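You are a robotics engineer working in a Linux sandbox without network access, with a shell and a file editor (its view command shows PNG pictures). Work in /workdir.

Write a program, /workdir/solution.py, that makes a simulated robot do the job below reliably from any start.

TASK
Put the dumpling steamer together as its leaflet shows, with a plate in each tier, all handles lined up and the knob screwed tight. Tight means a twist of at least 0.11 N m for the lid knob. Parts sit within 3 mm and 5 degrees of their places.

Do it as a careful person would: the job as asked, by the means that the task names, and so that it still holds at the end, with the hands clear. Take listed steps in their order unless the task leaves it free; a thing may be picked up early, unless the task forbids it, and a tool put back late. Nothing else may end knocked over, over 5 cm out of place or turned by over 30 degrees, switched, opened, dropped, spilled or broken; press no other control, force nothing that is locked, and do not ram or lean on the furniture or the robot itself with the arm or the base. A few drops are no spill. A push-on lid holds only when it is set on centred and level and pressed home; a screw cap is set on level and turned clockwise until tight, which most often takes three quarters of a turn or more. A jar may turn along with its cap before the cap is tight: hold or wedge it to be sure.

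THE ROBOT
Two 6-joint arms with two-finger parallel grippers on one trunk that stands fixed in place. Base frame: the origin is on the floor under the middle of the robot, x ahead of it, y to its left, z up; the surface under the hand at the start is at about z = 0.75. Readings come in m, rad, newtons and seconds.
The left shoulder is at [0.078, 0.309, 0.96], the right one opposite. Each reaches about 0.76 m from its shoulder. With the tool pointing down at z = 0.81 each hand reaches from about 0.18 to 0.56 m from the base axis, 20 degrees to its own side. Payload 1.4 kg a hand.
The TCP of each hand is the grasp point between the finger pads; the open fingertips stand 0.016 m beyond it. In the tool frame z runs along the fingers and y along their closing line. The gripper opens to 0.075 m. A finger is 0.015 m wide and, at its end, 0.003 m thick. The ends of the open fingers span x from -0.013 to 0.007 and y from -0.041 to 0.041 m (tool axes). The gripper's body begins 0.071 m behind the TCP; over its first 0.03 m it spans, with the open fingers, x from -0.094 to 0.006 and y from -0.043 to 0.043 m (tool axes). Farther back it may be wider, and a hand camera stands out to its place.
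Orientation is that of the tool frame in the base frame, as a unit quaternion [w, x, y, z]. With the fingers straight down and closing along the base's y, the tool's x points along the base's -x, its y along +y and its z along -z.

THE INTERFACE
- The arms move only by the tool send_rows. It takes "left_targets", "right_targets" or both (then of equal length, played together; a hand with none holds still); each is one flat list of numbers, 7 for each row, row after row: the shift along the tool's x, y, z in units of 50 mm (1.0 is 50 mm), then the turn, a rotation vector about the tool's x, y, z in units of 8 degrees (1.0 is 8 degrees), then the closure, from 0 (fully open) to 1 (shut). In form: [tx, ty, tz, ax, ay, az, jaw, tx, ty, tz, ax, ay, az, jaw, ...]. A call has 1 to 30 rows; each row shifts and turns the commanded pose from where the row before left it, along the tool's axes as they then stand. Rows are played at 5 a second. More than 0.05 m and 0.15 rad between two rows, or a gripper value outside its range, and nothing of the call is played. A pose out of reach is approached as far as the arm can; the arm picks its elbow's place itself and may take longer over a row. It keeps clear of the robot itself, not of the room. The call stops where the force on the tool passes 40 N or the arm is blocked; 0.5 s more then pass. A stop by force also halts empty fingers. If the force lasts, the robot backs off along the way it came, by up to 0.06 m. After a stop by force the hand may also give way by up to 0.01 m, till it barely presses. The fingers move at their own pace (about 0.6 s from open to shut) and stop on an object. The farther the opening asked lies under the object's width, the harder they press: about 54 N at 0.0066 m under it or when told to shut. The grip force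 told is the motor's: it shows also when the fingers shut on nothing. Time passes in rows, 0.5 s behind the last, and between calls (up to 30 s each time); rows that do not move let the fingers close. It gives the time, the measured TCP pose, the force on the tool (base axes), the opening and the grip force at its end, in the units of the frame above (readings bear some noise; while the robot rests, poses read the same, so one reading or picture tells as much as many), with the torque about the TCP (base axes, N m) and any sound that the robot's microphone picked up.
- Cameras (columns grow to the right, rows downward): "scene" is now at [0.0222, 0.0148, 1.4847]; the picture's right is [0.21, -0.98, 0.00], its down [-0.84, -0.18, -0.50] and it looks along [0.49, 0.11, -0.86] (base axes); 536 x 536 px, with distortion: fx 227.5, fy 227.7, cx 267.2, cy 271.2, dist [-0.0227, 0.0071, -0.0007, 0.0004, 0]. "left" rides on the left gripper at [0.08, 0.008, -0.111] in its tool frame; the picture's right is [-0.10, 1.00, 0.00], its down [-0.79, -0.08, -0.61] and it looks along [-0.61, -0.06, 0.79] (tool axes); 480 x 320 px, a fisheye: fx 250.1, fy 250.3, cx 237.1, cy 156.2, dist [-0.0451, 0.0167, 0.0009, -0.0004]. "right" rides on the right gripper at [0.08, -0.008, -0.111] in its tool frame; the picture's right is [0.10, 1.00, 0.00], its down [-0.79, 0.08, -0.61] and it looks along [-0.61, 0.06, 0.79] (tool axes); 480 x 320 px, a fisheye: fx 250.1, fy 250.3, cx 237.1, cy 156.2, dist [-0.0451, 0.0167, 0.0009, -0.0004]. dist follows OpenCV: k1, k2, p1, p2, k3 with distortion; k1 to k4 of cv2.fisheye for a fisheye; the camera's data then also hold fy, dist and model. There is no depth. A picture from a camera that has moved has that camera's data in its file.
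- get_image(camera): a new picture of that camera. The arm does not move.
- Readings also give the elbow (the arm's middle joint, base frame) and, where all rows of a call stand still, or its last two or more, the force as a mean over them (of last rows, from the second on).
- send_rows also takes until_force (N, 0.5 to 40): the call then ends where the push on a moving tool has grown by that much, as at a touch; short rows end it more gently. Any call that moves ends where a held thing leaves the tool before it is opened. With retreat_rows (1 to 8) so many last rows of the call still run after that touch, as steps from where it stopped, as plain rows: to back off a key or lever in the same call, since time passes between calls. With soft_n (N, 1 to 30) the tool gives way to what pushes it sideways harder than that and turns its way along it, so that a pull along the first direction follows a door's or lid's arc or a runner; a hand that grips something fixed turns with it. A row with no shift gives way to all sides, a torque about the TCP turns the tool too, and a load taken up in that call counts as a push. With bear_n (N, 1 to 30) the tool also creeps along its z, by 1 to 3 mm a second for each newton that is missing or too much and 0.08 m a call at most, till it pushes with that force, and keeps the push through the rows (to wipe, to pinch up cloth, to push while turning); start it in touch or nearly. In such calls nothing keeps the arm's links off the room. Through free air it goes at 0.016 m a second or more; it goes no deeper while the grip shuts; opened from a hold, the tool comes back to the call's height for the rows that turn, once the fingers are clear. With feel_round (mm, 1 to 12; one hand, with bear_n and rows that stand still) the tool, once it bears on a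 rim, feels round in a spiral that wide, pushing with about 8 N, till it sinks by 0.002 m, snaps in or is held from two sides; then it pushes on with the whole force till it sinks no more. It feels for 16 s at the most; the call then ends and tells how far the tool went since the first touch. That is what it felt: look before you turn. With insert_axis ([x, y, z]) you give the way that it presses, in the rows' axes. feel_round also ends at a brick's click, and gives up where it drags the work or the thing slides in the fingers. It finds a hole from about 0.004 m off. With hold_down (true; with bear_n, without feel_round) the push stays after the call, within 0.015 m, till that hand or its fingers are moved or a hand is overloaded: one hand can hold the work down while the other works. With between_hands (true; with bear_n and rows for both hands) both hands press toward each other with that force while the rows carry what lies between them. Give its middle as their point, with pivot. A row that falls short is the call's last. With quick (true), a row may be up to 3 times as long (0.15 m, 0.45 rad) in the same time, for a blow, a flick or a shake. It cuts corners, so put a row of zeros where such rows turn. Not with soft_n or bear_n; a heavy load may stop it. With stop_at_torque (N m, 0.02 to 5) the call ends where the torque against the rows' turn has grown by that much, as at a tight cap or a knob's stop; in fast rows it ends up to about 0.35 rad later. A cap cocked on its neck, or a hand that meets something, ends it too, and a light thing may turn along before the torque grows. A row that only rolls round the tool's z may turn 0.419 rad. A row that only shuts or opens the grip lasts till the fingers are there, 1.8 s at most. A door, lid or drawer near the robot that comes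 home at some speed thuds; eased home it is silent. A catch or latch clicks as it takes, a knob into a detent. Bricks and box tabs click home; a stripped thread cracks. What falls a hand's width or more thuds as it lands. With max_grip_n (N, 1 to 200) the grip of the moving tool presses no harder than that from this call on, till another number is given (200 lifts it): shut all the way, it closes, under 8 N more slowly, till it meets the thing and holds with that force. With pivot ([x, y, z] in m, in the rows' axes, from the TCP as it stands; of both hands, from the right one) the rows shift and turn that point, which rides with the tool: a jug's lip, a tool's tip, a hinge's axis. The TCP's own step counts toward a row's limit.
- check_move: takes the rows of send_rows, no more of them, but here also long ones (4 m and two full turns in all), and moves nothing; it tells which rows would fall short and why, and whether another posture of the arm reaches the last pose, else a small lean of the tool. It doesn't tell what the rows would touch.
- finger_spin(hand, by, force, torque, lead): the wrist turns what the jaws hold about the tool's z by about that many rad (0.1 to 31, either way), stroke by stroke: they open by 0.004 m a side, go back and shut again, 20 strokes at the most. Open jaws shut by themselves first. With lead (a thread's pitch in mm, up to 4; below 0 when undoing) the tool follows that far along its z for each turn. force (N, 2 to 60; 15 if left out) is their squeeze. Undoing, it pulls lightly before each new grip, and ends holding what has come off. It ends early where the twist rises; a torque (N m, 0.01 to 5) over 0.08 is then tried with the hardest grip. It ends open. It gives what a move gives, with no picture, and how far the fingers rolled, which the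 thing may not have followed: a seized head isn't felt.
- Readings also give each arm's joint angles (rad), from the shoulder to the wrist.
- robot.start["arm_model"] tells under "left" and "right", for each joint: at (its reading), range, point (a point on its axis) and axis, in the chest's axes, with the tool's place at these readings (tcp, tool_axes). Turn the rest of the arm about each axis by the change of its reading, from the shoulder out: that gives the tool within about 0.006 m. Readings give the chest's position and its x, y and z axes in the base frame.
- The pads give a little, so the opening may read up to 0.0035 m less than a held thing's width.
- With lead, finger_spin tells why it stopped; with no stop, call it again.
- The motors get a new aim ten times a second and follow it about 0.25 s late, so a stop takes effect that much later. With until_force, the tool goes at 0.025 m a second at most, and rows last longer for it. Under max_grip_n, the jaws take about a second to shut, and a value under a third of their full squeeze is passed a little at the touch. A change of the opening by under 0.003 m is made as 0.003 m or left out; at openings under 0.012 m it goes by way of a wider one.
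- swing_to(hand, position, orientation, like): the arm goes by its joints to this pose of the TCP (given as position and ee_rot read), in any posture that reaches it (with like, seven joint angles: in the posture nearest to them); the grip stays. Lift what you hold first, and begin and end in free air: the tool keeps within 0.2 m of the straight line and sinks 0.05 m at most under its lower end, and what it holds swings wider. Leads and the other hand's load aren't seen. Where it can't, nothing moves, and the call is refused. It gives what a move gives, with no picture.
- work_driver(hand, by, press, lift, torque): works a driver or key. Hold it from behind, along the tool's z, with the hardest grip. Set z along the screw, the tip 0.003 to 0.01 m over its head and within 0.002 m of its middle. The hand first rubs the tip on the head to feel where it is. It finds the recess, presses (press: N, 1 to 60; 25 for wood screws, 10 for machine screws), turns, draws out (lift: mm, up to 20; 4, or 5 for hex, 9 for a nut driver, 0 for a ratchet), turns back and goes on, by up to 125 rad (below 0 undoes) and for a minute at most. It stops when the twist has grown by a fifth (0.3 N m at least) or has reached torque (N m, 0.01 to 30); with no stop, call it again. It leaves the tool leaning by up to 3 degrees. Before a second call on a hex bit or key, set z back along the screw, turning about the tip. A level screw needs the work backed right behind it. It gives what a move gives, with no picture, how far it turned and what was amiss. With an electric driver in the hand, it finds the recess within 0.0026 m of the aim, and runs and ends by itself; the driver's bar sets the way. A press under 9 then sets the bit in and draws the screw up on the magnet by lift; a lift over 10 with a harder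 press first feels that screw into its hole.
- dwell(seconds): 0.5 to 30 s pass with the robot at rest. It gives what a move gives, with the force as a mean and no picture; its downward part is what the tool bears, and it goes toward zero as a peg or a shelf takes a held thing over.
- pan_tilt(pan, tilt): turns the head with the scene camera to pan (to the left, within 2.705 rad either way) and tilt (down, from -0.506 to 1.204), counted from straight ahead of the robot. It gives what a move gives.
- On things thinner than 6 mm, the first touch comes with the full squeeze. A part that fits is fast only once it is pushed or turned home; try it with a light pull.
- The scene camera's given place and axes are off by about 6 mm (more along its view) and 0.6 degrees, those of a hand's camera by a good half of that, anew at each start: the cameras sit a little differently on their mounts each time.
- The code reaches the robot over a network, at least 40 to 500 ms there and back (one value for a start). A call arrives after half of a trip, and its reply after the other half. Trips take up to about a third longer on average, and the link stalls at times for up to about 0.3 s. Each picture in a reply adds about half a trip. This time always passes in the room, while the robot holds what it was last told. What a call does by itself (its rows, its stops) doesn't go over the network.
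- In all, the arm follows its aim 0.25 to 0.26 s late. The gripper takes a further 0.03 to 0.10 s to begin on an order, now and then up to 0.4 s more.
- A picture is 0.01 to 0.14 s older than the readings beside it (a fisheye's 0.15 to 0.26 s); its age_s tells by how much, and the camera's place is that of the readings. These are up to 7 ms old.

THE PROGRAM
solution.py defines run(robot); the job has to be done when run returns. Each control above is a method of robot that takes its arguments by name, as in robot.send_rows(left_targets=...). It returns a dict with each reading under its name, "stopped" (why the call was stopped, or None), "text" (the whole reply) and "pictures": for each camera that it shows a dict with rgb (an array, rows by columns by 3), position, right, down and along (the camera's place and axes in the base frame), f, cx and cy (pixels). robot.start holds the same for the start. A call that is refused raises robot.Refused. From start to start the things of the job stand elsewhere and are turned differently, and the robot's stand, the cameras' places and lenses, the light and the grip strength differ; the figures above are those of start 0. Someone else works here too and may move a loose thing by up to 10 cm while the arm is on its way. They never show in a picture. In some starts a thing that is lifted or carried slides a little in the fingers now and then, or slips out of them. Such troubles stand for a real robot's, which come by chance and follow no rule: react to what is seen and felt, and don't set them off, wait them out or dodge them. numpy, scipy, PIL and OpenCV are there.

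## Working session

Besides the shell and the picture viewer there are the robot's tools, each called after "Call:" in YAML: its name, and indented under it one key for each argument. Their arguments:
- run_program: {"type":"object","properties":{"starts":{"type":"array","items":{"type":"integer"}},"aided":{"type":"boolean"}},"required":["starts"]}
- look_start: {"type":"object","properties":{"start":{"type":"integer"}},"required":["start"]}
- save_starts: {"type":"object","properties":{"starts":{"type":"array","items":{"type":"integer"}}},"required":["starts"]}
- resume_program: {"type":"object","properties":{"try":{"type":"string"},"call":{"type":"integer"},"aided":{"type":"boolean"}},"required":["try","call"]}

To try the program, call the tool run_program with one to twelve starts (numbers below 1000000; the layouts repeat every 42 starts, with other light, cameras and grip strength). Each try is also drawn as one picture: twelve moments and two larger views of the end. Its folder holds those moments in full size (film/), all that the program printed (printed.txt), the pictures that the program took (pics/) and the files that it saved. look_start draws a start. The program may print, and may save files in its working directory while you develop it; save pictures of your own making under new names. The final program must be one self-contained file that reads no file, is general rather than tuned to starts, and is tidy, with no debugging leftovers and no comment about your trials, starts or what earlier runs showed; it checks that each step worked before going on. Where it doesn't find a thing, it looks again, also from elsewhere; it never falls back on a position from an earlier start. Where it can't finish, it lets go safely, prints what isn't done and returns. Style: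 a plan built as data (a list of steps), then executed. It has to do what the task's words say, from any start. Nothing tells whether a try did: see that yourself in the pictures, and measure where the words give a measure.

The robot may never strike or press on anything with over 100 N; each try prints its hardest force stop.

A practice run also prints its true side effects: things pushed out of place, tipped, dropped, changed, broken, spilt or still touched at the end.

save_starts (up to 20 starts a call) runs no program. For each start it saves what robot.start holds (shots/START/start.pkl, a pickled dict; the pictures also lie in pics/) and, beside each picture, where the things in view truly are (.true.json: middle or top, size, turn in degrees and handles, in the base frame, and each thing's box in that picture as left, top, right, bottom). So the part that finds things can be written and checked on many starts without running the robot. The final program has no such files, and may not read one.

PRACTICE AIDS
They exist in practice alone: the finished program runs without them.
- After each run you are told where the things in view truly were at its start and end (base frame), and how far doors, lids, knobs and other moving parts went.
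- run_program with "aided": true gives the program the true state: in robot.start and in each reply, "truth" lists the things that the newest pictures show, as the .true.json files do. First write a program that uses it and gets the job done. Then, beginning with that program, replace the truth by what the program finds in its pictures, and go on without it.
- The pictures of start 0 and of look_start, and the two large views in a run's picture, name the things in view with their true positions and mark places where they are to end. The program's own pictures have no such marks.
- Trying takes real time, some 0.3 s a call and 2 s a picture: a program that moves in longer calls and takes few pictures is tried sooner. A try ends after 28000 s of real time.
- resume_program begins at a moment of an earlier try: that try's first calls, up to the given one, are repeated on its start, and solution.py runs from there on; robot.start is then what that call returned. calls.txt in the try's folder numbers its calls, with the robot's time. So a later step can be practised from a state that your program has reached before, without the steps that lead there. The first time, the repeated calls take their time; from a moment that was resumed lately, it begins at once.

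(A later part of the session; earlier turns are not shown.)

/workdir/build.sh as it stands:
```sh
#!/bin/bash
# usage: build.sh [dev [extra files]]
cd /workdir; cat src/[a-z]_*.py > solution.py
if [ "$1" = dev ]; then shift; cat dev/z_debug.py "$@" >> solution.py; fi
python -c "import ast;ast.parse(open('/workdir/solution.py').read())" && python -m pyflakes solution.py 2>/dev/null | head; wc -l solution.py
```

View /workdir/runs/053_start160/film.png

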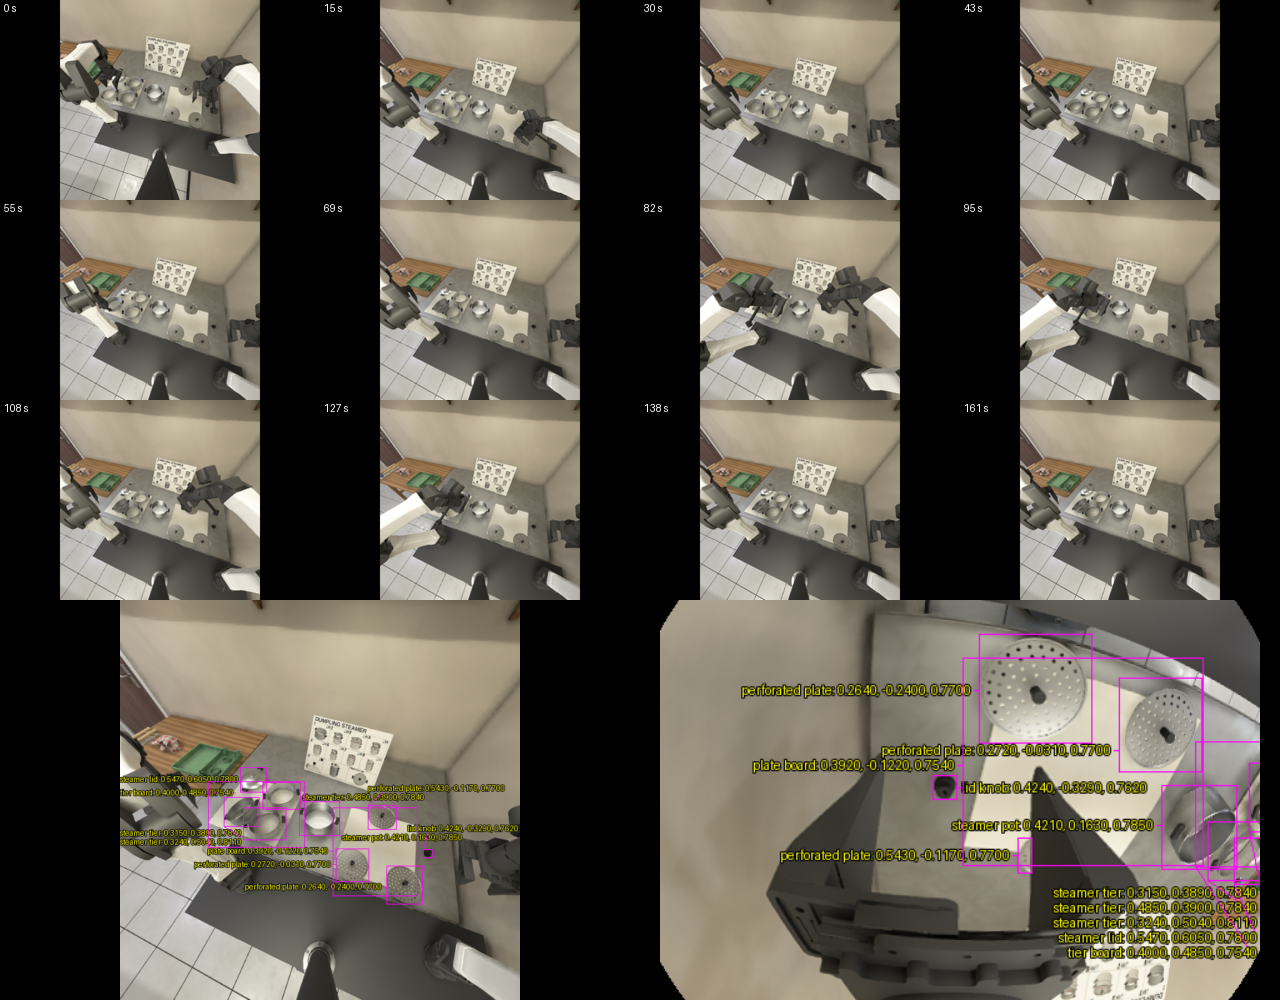

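View /workdir/runs/053_start146/film.png

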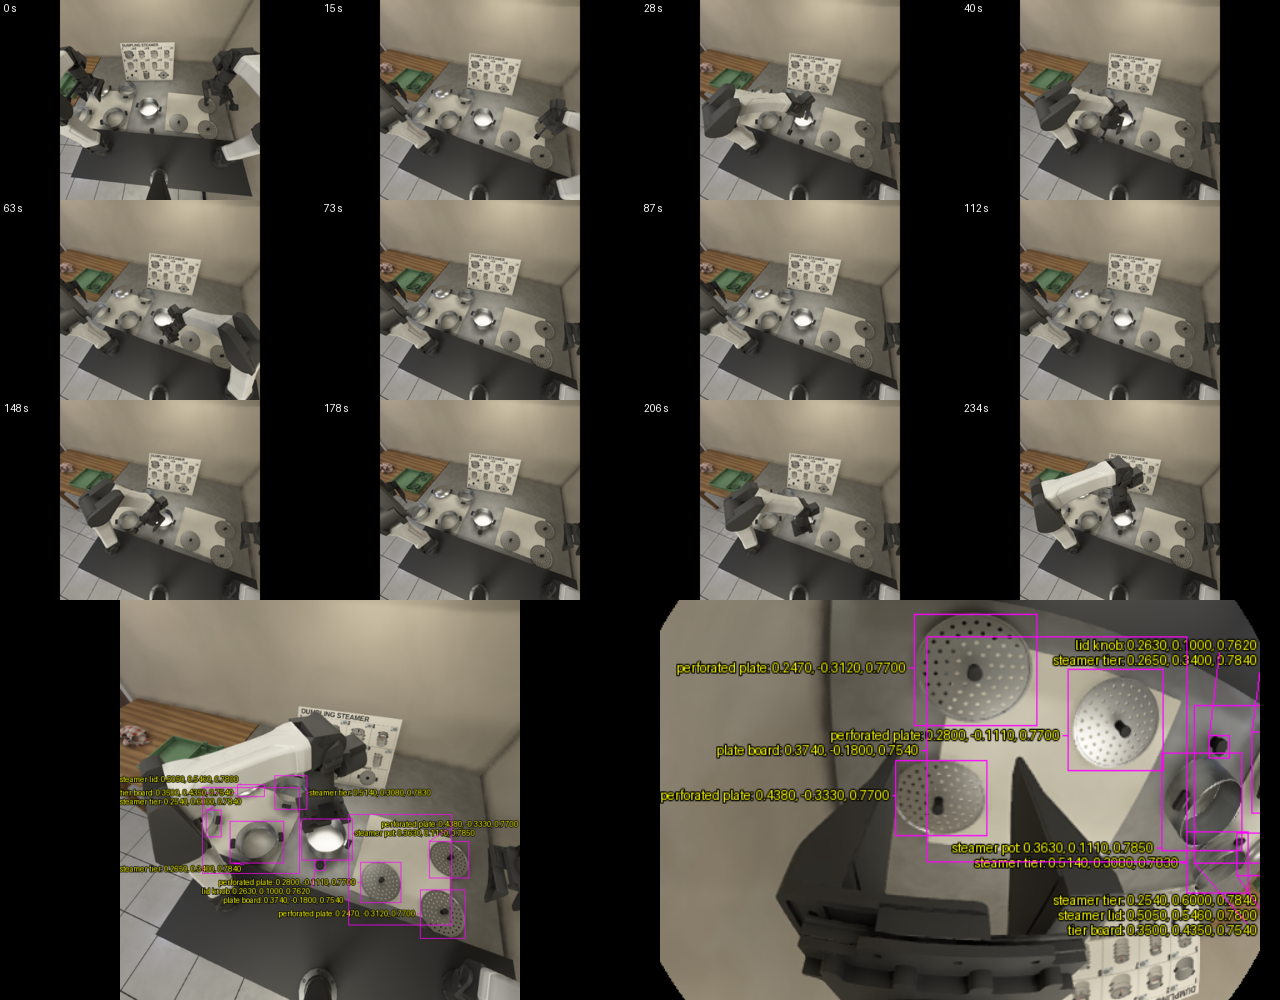

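```bash
cd /workdir; echo "PLAN[3:]=[]" > /tmp/x.py; ./build.sh dev /tmp/x.py; sed -n '18,200p' src/j_stack.py; sed -n '66,175p' src/e_arm.py; cat src/d_scene.py
```

```text
2244 solution.py
            part.T = shifted(part.T, (self.stack[0].p - part.p) * [1, 1, 0])

    def fit_in(self, hand, goal):
        """Dips the load's low edge into the rim, draws it against the wall, and lets the rest of it follow."""
        kind = hand.load.kind
        seat, dip, back = SEAT[kind], DIP[kind], 6 * MM

        def at(lean, back, up):
            low = goal[:3, :3] @ low_side(kind, hand.grip)
            return shifted(goal @ leaning(kind, hand.grip, lean), up * UP - back * low) @ hand.grip

        self.travel(hand, at(1, back, seat + .035))
        self.look(hand, self.stack, reach=9 * DEG)
        for _ in range(4):
            hand.reach(at(1, back, seat + .008), 1.2 * MM)
            self.look(hand, self.stack)
            if miss(hand.T, at(1, back, seat + .008)) < 1.8 * MM and gap(hand.T, at(1, back, 0))[1] < 2 * DEG:
                break
        inside, gently = max(seat - dip - 6 * MM, 0), dict(step=2.5 * MM, turn=1 * DEG, until_force=30)
        hand.move([at(1, back, seat - dip)], **gently)
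        hand.reach(at(1, back, seat - dip), 2 * MM, 1)
        hand.move([at(1, -5 * MM, seat - dip), at(0, -4 * MM, inside)], onward=True, **gently)
        if inside:
            if hand.load.p[2] > goal[2, 3] + inside + 6 * MM:
                return False
            hand.move([at(0, -1 * MM, inside * .7), at(0, 0, 6 * MM)], onward=True, **gently)
            if hand.load.p[2] > goal[2, 3] + 14 * MM:
                return False
            self.centre(hand, PLAY * len(self.handled) + .5 * MM)
            hand.move([shifted(hand.true(hand.aim), UP * (goal[2, 3] - hand.load.p[2]))], onward=True, **gently)
            return True
        hand.move([at(0, -1 * MM, -2 * MM), at(0, 0, -5 * MM)], onward=True, **gently)
        sunk = hand.load.p[2] < goal[2, 3] + 4 * MM
        hand.move([at(0, 0, -2 * MM)], onward=True, **gently)
        return sunk

    def accept(self, part, hand=None):
        """Looks whether a part sits in its place or rides aslant on the rim. If it sits, it counts to the stack."""
        hands = self.surround() if part.kind != 'plate' else [hand or self.go_to_look(part.middle, .22, self.stack + [part])]
        if not all(hands):
            return False
        views = [self.look(hand, self.stack + [part], reach=9 * DEG) for hand in hands]
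        cameras, place, fits = [view.T for view in views], level(self.place_for(part.kind)[:3, 3], yaw_of(part.T)), []
        for T in [place, part.T] + [shifted(turned(place, lean, place[:3, 3]), UP * 5 * MM) for lean in ring(8 * DEG, 0, 6)]:
            for body, start in zip([part, *views], [T, *cameras]):
                body.T = start
            refine(views, [(self.stack, FIXED), ([part], spread_of(3, 3, 3, 4))], (4, 3, 2, 1.5, 1, 1))
            found = sum(support(view, self.stack + [part]) for view in views)
            fits.append((quality(found.sum(0)) + .03 * (T is place), found[-1], part.T))
        _, own, part.T = max(fits, key=lambda fit: fit[0])
        if not is_seen(own):
            part.T = best_turn(views, part, self.stack, 90 * DEG)
            return False
        if self.misfit(part) > (1.8 if part.kind == 'plate' else 1):
            return False
        part.T = level(place[:3, 3], yaw_of(part.T))
        self.loose.remove(part)
        self.stack.append(part)
        self.lifted = None
        return True

    def misfit(self, part):
        """How far a part lies from its place on the stack; above 1 it is more than play and the cameras' errors explain."""
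        T = inverse(self.place_for(part.kind)) @ part.T
        twist = abs(twist_of(part, self.stack[0])) if part.shape.handle_z else 0
        return max(np.linalg.norm(T[:3, 3]) / (7 * MM), tilt_of(T) / (4.5 * DEG), twist / (20 * DEG))

    def add(self, kind):
        parts = self.find(kind)
        if self.on_stack(parts[0]) and self.accept(parts[0]):
            return
        hand, goal = self.fetch(parts)
        part = hand.load
        for _ in range(3):
            if self.fit_in(hand, goal):
                break
            hand.move([shifted(hand.true(hand.aim), UP * (SEAT[kind] + .025))], step=.008, onward=True)
        else:
            raise Trouble(f'the {kind} does not go into its place')
        self.release(hand)
        if not self.accept(part, hand):
            raise Trouble(f'the {kind} does not sit in its place')


def joint_room(side, T):
    """For tool frames: the least room (rad) that any joint has left; a nearly straight elbow counts double."""
    q = joints(side, T)
    return np.minimum(np.minimum(q - JOINT_LOW, JOINT_HIGH - q).min(-1), (q[..., 2] - CRANK - .3) / 2)


def along_arm(side, T, upper, fore):
    """For tool frames: the points that lie these shares along the upper arm and along the forearm."""
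    swing, shoulder, elbow = np.moveaxis(joints(side, T)[..., None, :3], -1, 0)
    ahead = .02 + upper * UPPER_ARM * np.sin(shoulder) + fore * FOREARM * np.sin(shoulder + elbow - CRANK)
    above = upper * UPPER_ARM * np.cos(shoulder) + fore * FOREARM * np.cos(shoulder + elbow - CRANK)
    return (np.stack([ahead * np.cos(swing), -ahead * np.sin(swing), above], -1) + SHOULDER) * [1, SIGN[side], 1]


def forearm(side, T):
    """For tool frames: the middles of balls that cover the forearm and the motor that stands out ahead of the wrist."""
    points, wrist = along_arm(side, T, 1, np.linspace(0, 1, 5)), apply(T, WRIST[None])
    link = points[..., -1:, :] - wrist
    across = np.cross(UP, (points[..., -1:, :] - SHOULDER * [1, SIGN[side], 1]))
    ahead = unit(np.cross(across, link))
    return np.concatenate([points, wrist + .065 * ahead, wrist + .045 * ahead + .6 * link], -2)


def from_body(side, frames, points):
    """How far points, a set for each tool frame, stay from the robot's trunk, column, shoulder and upper arm."""
    box = np.moveaxis(points * [1, SIGN[side], 1] - TRUNK, -1, 0)
    shoulder, elbow = np.split(along_arm(side, frames, np.array([0, 1]), 0), 2, 1)
    share = np.clip(((points - shoulder) * (elbow - shoulder)).sum(-1, keepdims=True) / UPPER_ARM ** 2, 0, 1)
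    return np.min([np.linalg.norm(np.maximum(box, 0), axis=0) + np.minimum(box.max(0), 0),
                   np.linalg.norm(points[..., :2], axis=-1) - .02,
                   np.linalg.norm(points - SHOULDER * [1, SIGN[side], 1] + UP * .02, axis=-1) - .07,
                   np.linalg.norm(points - shoulder - share * (elbow - shoulder), axis=-1) - ARM_RADIUS], 0)


@lru_cache
def hand_balls(opening_mm):
    """The hand as balls in the tool's frame: x, y, z, radius."""
    sections = np.array(FINGER)[::-1]
    balls = [(x, 0 + y, -86, 20) for x in (-78, -44, -10) for y in (-28, 28)]
    balls += [(-44, 0, -125, 38), (-44, 0, -166, 42), (80, 0, -111, 24), (92, 0, -127, 20), (40, 0, -115, 14)]
    for z in (16.5, 12, 7, 2, -4, -10, -17, -24, -35, -47, -59, -71):
        x0, x1, thick = (np.interp(z, sections[:, 0], sections[:, i]) for i in (1, 2, 3))
        balls += [(x, side * (opening_mm / 2 + y), z, 0)
                  for side in (1, -1) for x in np.linspace(x0, x1, 3) for y in (0, thick)]
    return np.array(balls) * MM


def clearance(side, frames, opening, parts, load=None, floor=TABLE + BOARD, balls=None):
    """For each tool frame: how far hand, forearm and load stay from the parts, the room, the robot and given balls."""
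    own = hand_balls(round(opening / MM))
    if load is not None:
        own = np.vstack([own, np.c_[load, np.zeros(len(load))]])
    points = np.concatenate([apply(frames, own[:, :3]), forearm(side, frames)], 1)
    radii = np.r_[own[:, 3], [ARM_RADIUS] * (points.shape[1] - len(own))]
    room = np.minimum(points[..., 2] - floor, Room.distance(points)) - radii
    room[:, :len(own)] = np.minimum(room[:, :len(own)], from_body(side, frames, points[:, :len(own)]) - own[:, 3])
    bulky = radii + .025 * (radii > .03)    # wrist and forearm give the parts a wider berth
    for part in parts:
        near = np.linalg.norm(points - part.p - UP * .03, axis=-1) - bulky < .14
        if near.any():
            distance = part.shape.distance(apply(inverse(part.T), points[near])) - np.broadcast_to(bulky, near.shape)[near]
            room[near] = np.minimum(room[near], distance)
    if balls is not None:
        room = np.minimum(room, (np.linalg.norm(points[:, :, None] - balls[:, :3], axis=-1) - balls[:, 3]).min(-1) - radii)
    return room.min(1)


def sweep(way, step=.012, turn=5 * DEG):
    """Frames close together along a way of frames."""
    out = [way[0][None]]
    for A, B in zip(way, way[1:]):
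        n = int(np.max(np.divide(gap(A, B), (step, turn)))) + 1
        out.append(between(A, B, np.arange(1, n + 1) / n))
    return np.concatenate(out)


def route(side, start, goal, room_at, wanted=.02):
    """The shortest of many tried ways from start to goal that is in reach and keeps clear, or None."""
    ends = np.array([start, goal])
    reach, (room_start, room_goal) = min(.04, joint_room(side, ends).min() - .02), room_at(ends)
    random = np.random.default_rng(0)
    tries = [(np.array([0, 0, up]), np.array([0, 0, up + rise]), 0, 1)
             for rise in [(start - goal)[2, 3]] for up in max(0, -rise) + np.arange(0, .16, .02)]
    for size in np.linspace(.02, .2, 250):
        a, b = random.normal(0, size / 2, (2, 3)) + UP * size / 2
        tries.append((a, b, *np.sort(random.choice([0, 0, .3, .7, 1, 1], 2))))
    ways = []
    for a, b, *shares in tries:
        vias = between(start, goal, shares)
        vias[:, :3, 3] = start[:3, 3] + a, goal[:3, 3] + b
        way = np.array([start, *vias, goal])
        ways.append((np.linalg.norm(np.diff(way[:, :3, 3], axis=0), axis=1).sum() + vias[:, 2, 3].max(), way))
    for way in [ends] + [way for _, way in sorted(ways, key=lambda way: way[0])]:
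        if joint_room(side, way).min() < reach:
            continue
        frames = sweep(way)
        if joint_room(side, frames).min() < reach:
            continue
        from_start, from_goal = (np.linalg.norm(frames[:, :3, 3] - T[:3, 3], axis=1) for T in ends)
        least = np.minimum(wanted, np.minimum(room_start + from_start / 4, room_goal + from_goal / 4) - 2 * MM)
        if all((room_at(frames[k::4]) >= least[k::4]).all() for k in range(min(4, len(frames)))):
            return list(way[1:])
    return None


# ---------------------------------------------------------------- finding the parts in a whole picture

TABLE = .75
BOARD = 8 * MM
CELL = 2.5 * MM
GRID = np.stack(np.meshgrid(np.arange(.05, .86, CELL), np.arange(-.56, .86, CELL), indexing='ij'), -1)
FIXED = np.full(6, 1e-6)


def spread_of(shift, lift, tilt, yaw):
    """How far a part may lie from where it is believed: mm sideways, mm up or down, degrees, degrees."""
    return np.array([shift * MM, shift * MM, lift * MM, tilt * DEG, tilt * DEG, yaw * DEG]) + 1e-6


def from_above(view, image, z):
    """The image as a map of the level plane at height z."""
    return sample(image, view.project(np.dstack([GRID, np.full(GRID.shape[:2], z)])))


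def wall_in(view):
    """The y at which the table ends against the wall on its right; a centimetre of shadow lies before the bright wall."""
    x, y = np.meshgrid(np.arange(.5, .8, .01), np.arange(-.4, -.62, -CELL))
    shade = np.median(np.log(sample(view.grey, view.project(np.dstack([x, y, 0 * x + TABLE]))) + 10), 1)
    return y[8 + np.argmax(np.convolve(shade, np.sign(np.arange(8, -9, -1)), 'valid')), 0] + .01


def darkness(view):
    """How much darker small spots are than their surroundings, from 0 to 1."""
    size = 2 * int(.034 * view.f[0] / (view.T[2, 3] - TABLE)) + 1
    ground = cv2.morphologyEx(view.grey, cv2.MORPH_CLOSE, cv2.getStructuringElement(cv2.MORPH_ELLIPSE, (size, size)))
    return np.clip(((ground - view.grey) / (ground + 5) - .2) / .3, 0, 1) * view.open


def colourless(view):
    """A map of where the view shows nothing coloured: the kit, its boards and the table are all grey."""
    colour = np.log(from_above(view, cv2.GaussianBlur(np.float32(view.rgb), (0, 0), 2), TABLE) + 10)
    colour -= colour.mean(2, keepdims=True)
    shown = from_above(view, view.open, TABLE) > 0
    return np.linalg.norm(colour - np.median(colour[shown], 0), axis=2) < .16


def proposals(view, kind, z, count):
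    """Frames at which a part of this kind may stand with its underside at height z, the likeliest first."""
    shape = SHAPES[kind]

    def at(image, offset):
        return np.roll(image, -np.round(offset[:2] / CELL).astype(int), (0, 1))

    dark = from_above(view, darkness(view), z + (shape.handle_z or .7 * shape.height))
    yaw = np.zeros(dark.shape)
    if kind == 'knob':
        shade = np.log(from_above(view, view.grey, z + .7 * shape.height) + 5)
        inside = np.max([at(shade, d) for d in np.vstack([ring(.009, 0, 8), ring(.004, 0, 4)])], 0)
        score = np.percentile([at(shade, d) for d in ring(.026, 0, 16)], 25, 0) - inside
        score = score * (cv2.blur(dark, (5, 5)) > .3)
    else:
        radius, height = np.array(shape.rings[0][:2]) * MM
        slope = np.dstack(np.gradient(np.log(from_above(view, view.grey, z + height) + 20)))
        slope *= from_above(view, view.open, z + height)[..., None]
        score = 0
        for d in ring(1, 0, 36):
            edge = np.clip((np.abs(slope @ d[:2]) - .7 * np.abs(slope @ [-d[1], d[0]])) / .04, 0, 1)
            edge = cv2.GaussianBlur(edge, (0, 0), 1.3) - .6 * cv2.blur(edge, (15, 15))
            score = score + at(edge, d * radius) / 24
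        dark = cv2.GaussianBlur(dark, (0, 0), 1.7)
        if shape.handle_z:
            yaws = np.arange(0, 2 * np.pi, 4 * DEG)
            pairs = np.array([.65 * at(dark, heading(a) * .086) + .35 * at(dark, heading(a) * -.086) for a in yaws])
            dark, yaw = pairs.max(0) - .7 * pairs.mean(0), yaws[pairs.argmax(0)]
        score = score + .7 * dark
    score = np.float32(score * colourless(view))
    peaks = np.argwhere((score >= cv2.dilate(score, np.ones((15, 15)))) & (score > .1)
                        & (GRID[..., 0] > .13) & (GRID[..., 0] < .78))
    peaks = peaks[np.argsort(-score[tuple(peaks.T)])][:count]
    return [level([*GRID[i, j], z], yaw[i, j]) for i, j in peaks]


def settle(view, parts, sigma, around=()):
    """Fits parts that stand as one to a view whose camera stays as it is. Returns the fit's quality."""
    loose, view.sigma = view.sigma, FIXED
    refine([view], [(parts, sigma)], (3, 2, 1.5, 1, 1), around)
    view.sigma = loose
    return quality(support(view, parts, around).sum(0))


def candidates(view, kind, around=(), z=TABLE + BOARD / 2):
    """(quality, part) for the places where this kind of part may lie, level or leaning; the best first."""
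    found = []
    for T in proposals(view, kind, z, 9):
        fits = []
        for lean in [np.zeros(3), *ring(6 * DEG, 0, 4)][:1 if kind == 'pot' else 5]:
            part = Part(kind, turned(T, lean, Part(kind, T).middle))
            fits.append((settle(view, [part], spread_of(8, 3, 2.5, 8), around) - .03 * lean.any(), part))
            if fits[0][0] < .2:
                break
        found.append(max(fits, key=lambda fit: fit[0]))
    return sorted(found, key=lambda fit: -fit[0])


def fresh(view, kind, known):
    """The candidates on the table that lie beside the known parts."""
    return [fit for fit in candidates(view, kind, known) if all(apart(fit[1].T, part.T) > .11 for part in known if part.kind != 'knob')]


def best_turn(views, part, around, reach=30 * DEG):
    """The part's frame, turned about its axis till its handles, if it has any, meet those in the pictures."""
    def score(angle):
        found, due = sum(support(view, [Part(part.kind, part.T @ level((0, 0, 0), angle))], around, 1.5)[0, 1] for view in views)
        return found / (due + 10) - .13 * abs(angle) / reach

    return part.T @ level((0, 0, 0), max(np.linspace(-reach, reach, 41), key=score)) if part.shape.handle_z else part.T


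def best_set(options, wanted, gap=.11):
    """One candidate for each wanted kind, none overlapping another, with the highest quality in all."""
    least = .38
    choices = []
    for kind in sorted(set(wanted)):
        good = [fit for fit in options[kind] if fit[0] > least][:wanted.count(kind) + 3]
        choices.append([c for n in range(wanted.count(kind) + 1) for c in itertools.combinations(good, n)])
    sets = [()]
    for choice in choices:
        sets = [have + more for have in sets for more in choice
                if all(a is b or apart(a[1].T, b[1].T) > gap for a in have + more for b in more)]
    return [part for _, part in max(sets, key=lambda fits: sum(q - least for q, _ in fits))]


def knob_places(view, around):
    """Black spots of the knob's size that belong to none of the parts around, the likeliest first."""
    taken = [apply(part.T, body.mean(0)) for part in around for body in part.shape.blacks]
    taken = view.project(np.array(taken).reshape(-1, 3))
    knobs = [Part('knob', T) for T in proposals(view, 'knob', TABLE + BOARD / 2, 30) if .185 < T[0, 3] < .72 and -.46 < T[1, 3] < .72]
    least = .02 * view.f[0] / (view.T[2, 3] - TABLE)
    return [knob for knob in knobs if np.all(np.linalg.norm(taken - view.project(knob.middle), axis=1) > least)
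            and not hidden(knob.middle[None], view.T[:3, 3], around).any()]


def knob_poses(view, knob, around):
    """(quality, frame) of the knob's best fit for each way that it may rest; the view's camera stays as it is."""
    camera, fits = view.T, []
    for lean, yaw in [(0, 0), (ON_HEAD, 0)] + list(itertools.product((ON_SIDE, ON_RIM), np.arange(0, 360, 30) * DEG)):
        guess = Part('knob', resting('knob', [*knob.middle[:2], TABLE + BOARD / 2], yaw, [0, lean, 0]))
        fits.append((locate(view, [guess], spread_of(10, 3, .5, 12), around, 10 * DEG), guess.T))
        view.T = camera
    return fits
```

Call:
run_program:
  starts: [41,146,160]
  aided: true

```text
start 41: the program ran to its end; ended at 118 s after 52 calls; force stops 0; side effects: none; picture: runs/054_start41/film.png
truly, at the start (base frame, m): steamer pot middle [0.475, 0.168, 0.785], turned -90.0 degrees; steamer tier middle [0.365, 0.39, 0.784], turned -62.0 degrees; perforated plate middle [0.371, -0.037, 0.77], turned -86.0 degrees; steamer tier middle [0.535, 0.39, 0.784], turned -62.0 degrees; perforated plate middle [0.608, -0.108, 0.769], turned 177.0 degrees; steamer tier middle [0.365, 0.58, 0.784], turned -62.0 degrees; perforated plate middle [0.323, -0.237, 0.77], turned 137.0 degrees; steamer lid middle [0.535, 0.58, 0.78], turned -62.0 degrees; lid knob middle [0.581, 0.046, 0.764], turned 175.0 degrees; plate board middle [0.438, -0.13, 0.754], turned -88.0 degrees; tier board middle [0.45, 0.485, 0.754], turned -90.0 degrees
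truly, at the end (base frame, m): steamer pot middle [0.475, 0.168, 0.785], turned -90.0 degrees; steamer tier middle [0.365, 0.39, 0.784], turned -62.0 degrees; perforated plate middle [0.371, -0.037, 0.77], turned -86.0 degrees; steamer tier middle [0.535, 0.39, 0.784], turned -62.0 degrees; perforated plate middle [0.608, -0.108, 0.769], turned 177.0 degrees; steamer tier middle [0.476, 0.169, 0.836], turned -90.0 degrees; perforated plate middle [0.323, -0.237, 0.77], turned 137.0 degrees; steamer lid middle [0.535, 0.58, 0.78], turned -62.0 degrees; lid knob middle [0.581, 0.046, 0.764], turned 175.0 degrees; plate board middle [0.438, -0.13, 0.754], turned -88.0 degrees; tier board middle [0.45, 0.485, 0.754], turned -90.0 degrees
time 116.3 calls 52 pics 19 cpu 23

start 146: the program ran to its end; ended at 449 s after 140 calls; force stops 0; side effects: none; picture: runs/054_start146/film.png
truly, at the start (base frame, m): steamer pot middle [0.362, 0.111, 0.785], turned -96.0 degrees; steamer tier middle [0.265, 0.34, 0.784], turned -62.0 degrees; perforated plate middle [0.28, -0.111, 0.77], turned -1.0 degrees; steamer tier middle [0.514, 0.308, 0.783], turned -173.0 degrees; perforated plate middle [0.438, -0.333, 0.77], turned -157.0 degrees; steamer tier middle [0.254, 0.6, 0.784], turned -65.0 degrees; perforated plate middle [0.247, -0.312, 0.77], turned -22.0 degrees; steamer lid middle [0.505, 0.546, 0.78], turned -69.0 degrees; lid knob middle [0.209, 0.071, 0.762], turned 169.0 degrees; tier board middle [0.35, 0.435, 0.754], turned -90.0 degrees; plate board middle [0.374, -0.18, 0.754], turned -92.0 degrees
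truly, at the end (base frame, m): steamer pot middle [0.454, 0.094, 0.785], turned -98.0 degrees; steamer tier middle [0.284, 0.188, 0.78], turned -118.0 degrees; perforated plate middle [0.28, -0.111, 0.77], turned -1.0 degrees; steamer tier middle [0.455, 0.093, 0.836], turned 82.0 degrees; perforated plate middle [0.438, -0.333, 0.77], turned -157.0 degrees; steamer tier middle [0.254, 0.6, 0.784], turned -65.0 degrees; perforated plate middle [0.247, -0.312, 0.77], turned -22.0 degrees; steamer lid middle [0.505, 0.546, 0.78], turned -69.0 degrees; lid knob middle [0.209, 0.071, 0.762], turned 169.0 degrees; plate board middle [0.374, -0.18, 0.754], turned -92.0 degrees; tier board middle [0.35, 0.435, 0.754], turned -90.0 degrees
knob within reach: the right camera does not find the knob where it is expected
knob within reach: the right camera does not find the knob where it is expected
first tier on the pot: the left hand has no free way
time 447.7 calls 140 pics 47 cpu 173

start 160: the program ran to its end; ended at 85 s after 47 calls; force stops 0; side effects: none; picture: runs/054_start160/film.png
truly, at the start (base frame, m): steamer pot middle [0.421, 0.163, 0.785], turned -89.0 degrees; steamer tier middle [0.315, 0.39, 0.784], turned -62.0 degrees; perforated plate middle [0.272, -0.031, 0.77], turned 80.0 degrees; steamer tier middle [0.485, 0.39, 0.784], turned -62.0 degrees; perforated plate middle [0.543, -0.117, 0.77], turned 62.0 degrees; steamer tier middle [0.315, 0.58, 0.784], turned -62.0 degrees; perforated plate middle [0.264, -0.24, 0.77], turned -35.0 degrees; steamer lid middle [0.547, 0.605, 0.78], turned 2.0 degrees; lid knob middle [0.424, -0.329, 0.762], turned -10.0 degrees; tier board middle [0.4, 0.485, 0.754], turned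 -90.0 degrees; plate board middle [0.392, -0.122, 0.754], turned -91.0 degrees
truly, at the end (base frame, m): steamer pot middle [0.421, 0.163, 0.785], turned -89.0 degrees; steamer tier middle [0.315, 0.39, 0.784], turned -62.0 degrees; perforated plate middle [0.272, -0.031, 0.77], turned 80.0 degrees; steamer tier middle [0.485, 0.39, 0.784], turned -62.0 degrees; perforated plate middle [0.543, -0.117, 0.77], turned 62.0 degrees; steamer tier middle [0.422, 0.162, 0.836], turned -90.0 degrees; perforated plate middle [0.264, -0.24, 0.77], turned -35.0 degrees; steamer lid middle [0.547, 0.605, 0.78], turned 2.0 degrees; lid knob middle [0.424, -0.329, 0.762], turned -10.0 degrees; plate board middle [0.392, -0.122, 0.754], turned -91.0 degrees; tier board middle [0.4, 0.485, 0.754], turned -90.0 degrees
time 83.9 calls 47 pics 17 cpu 17
```

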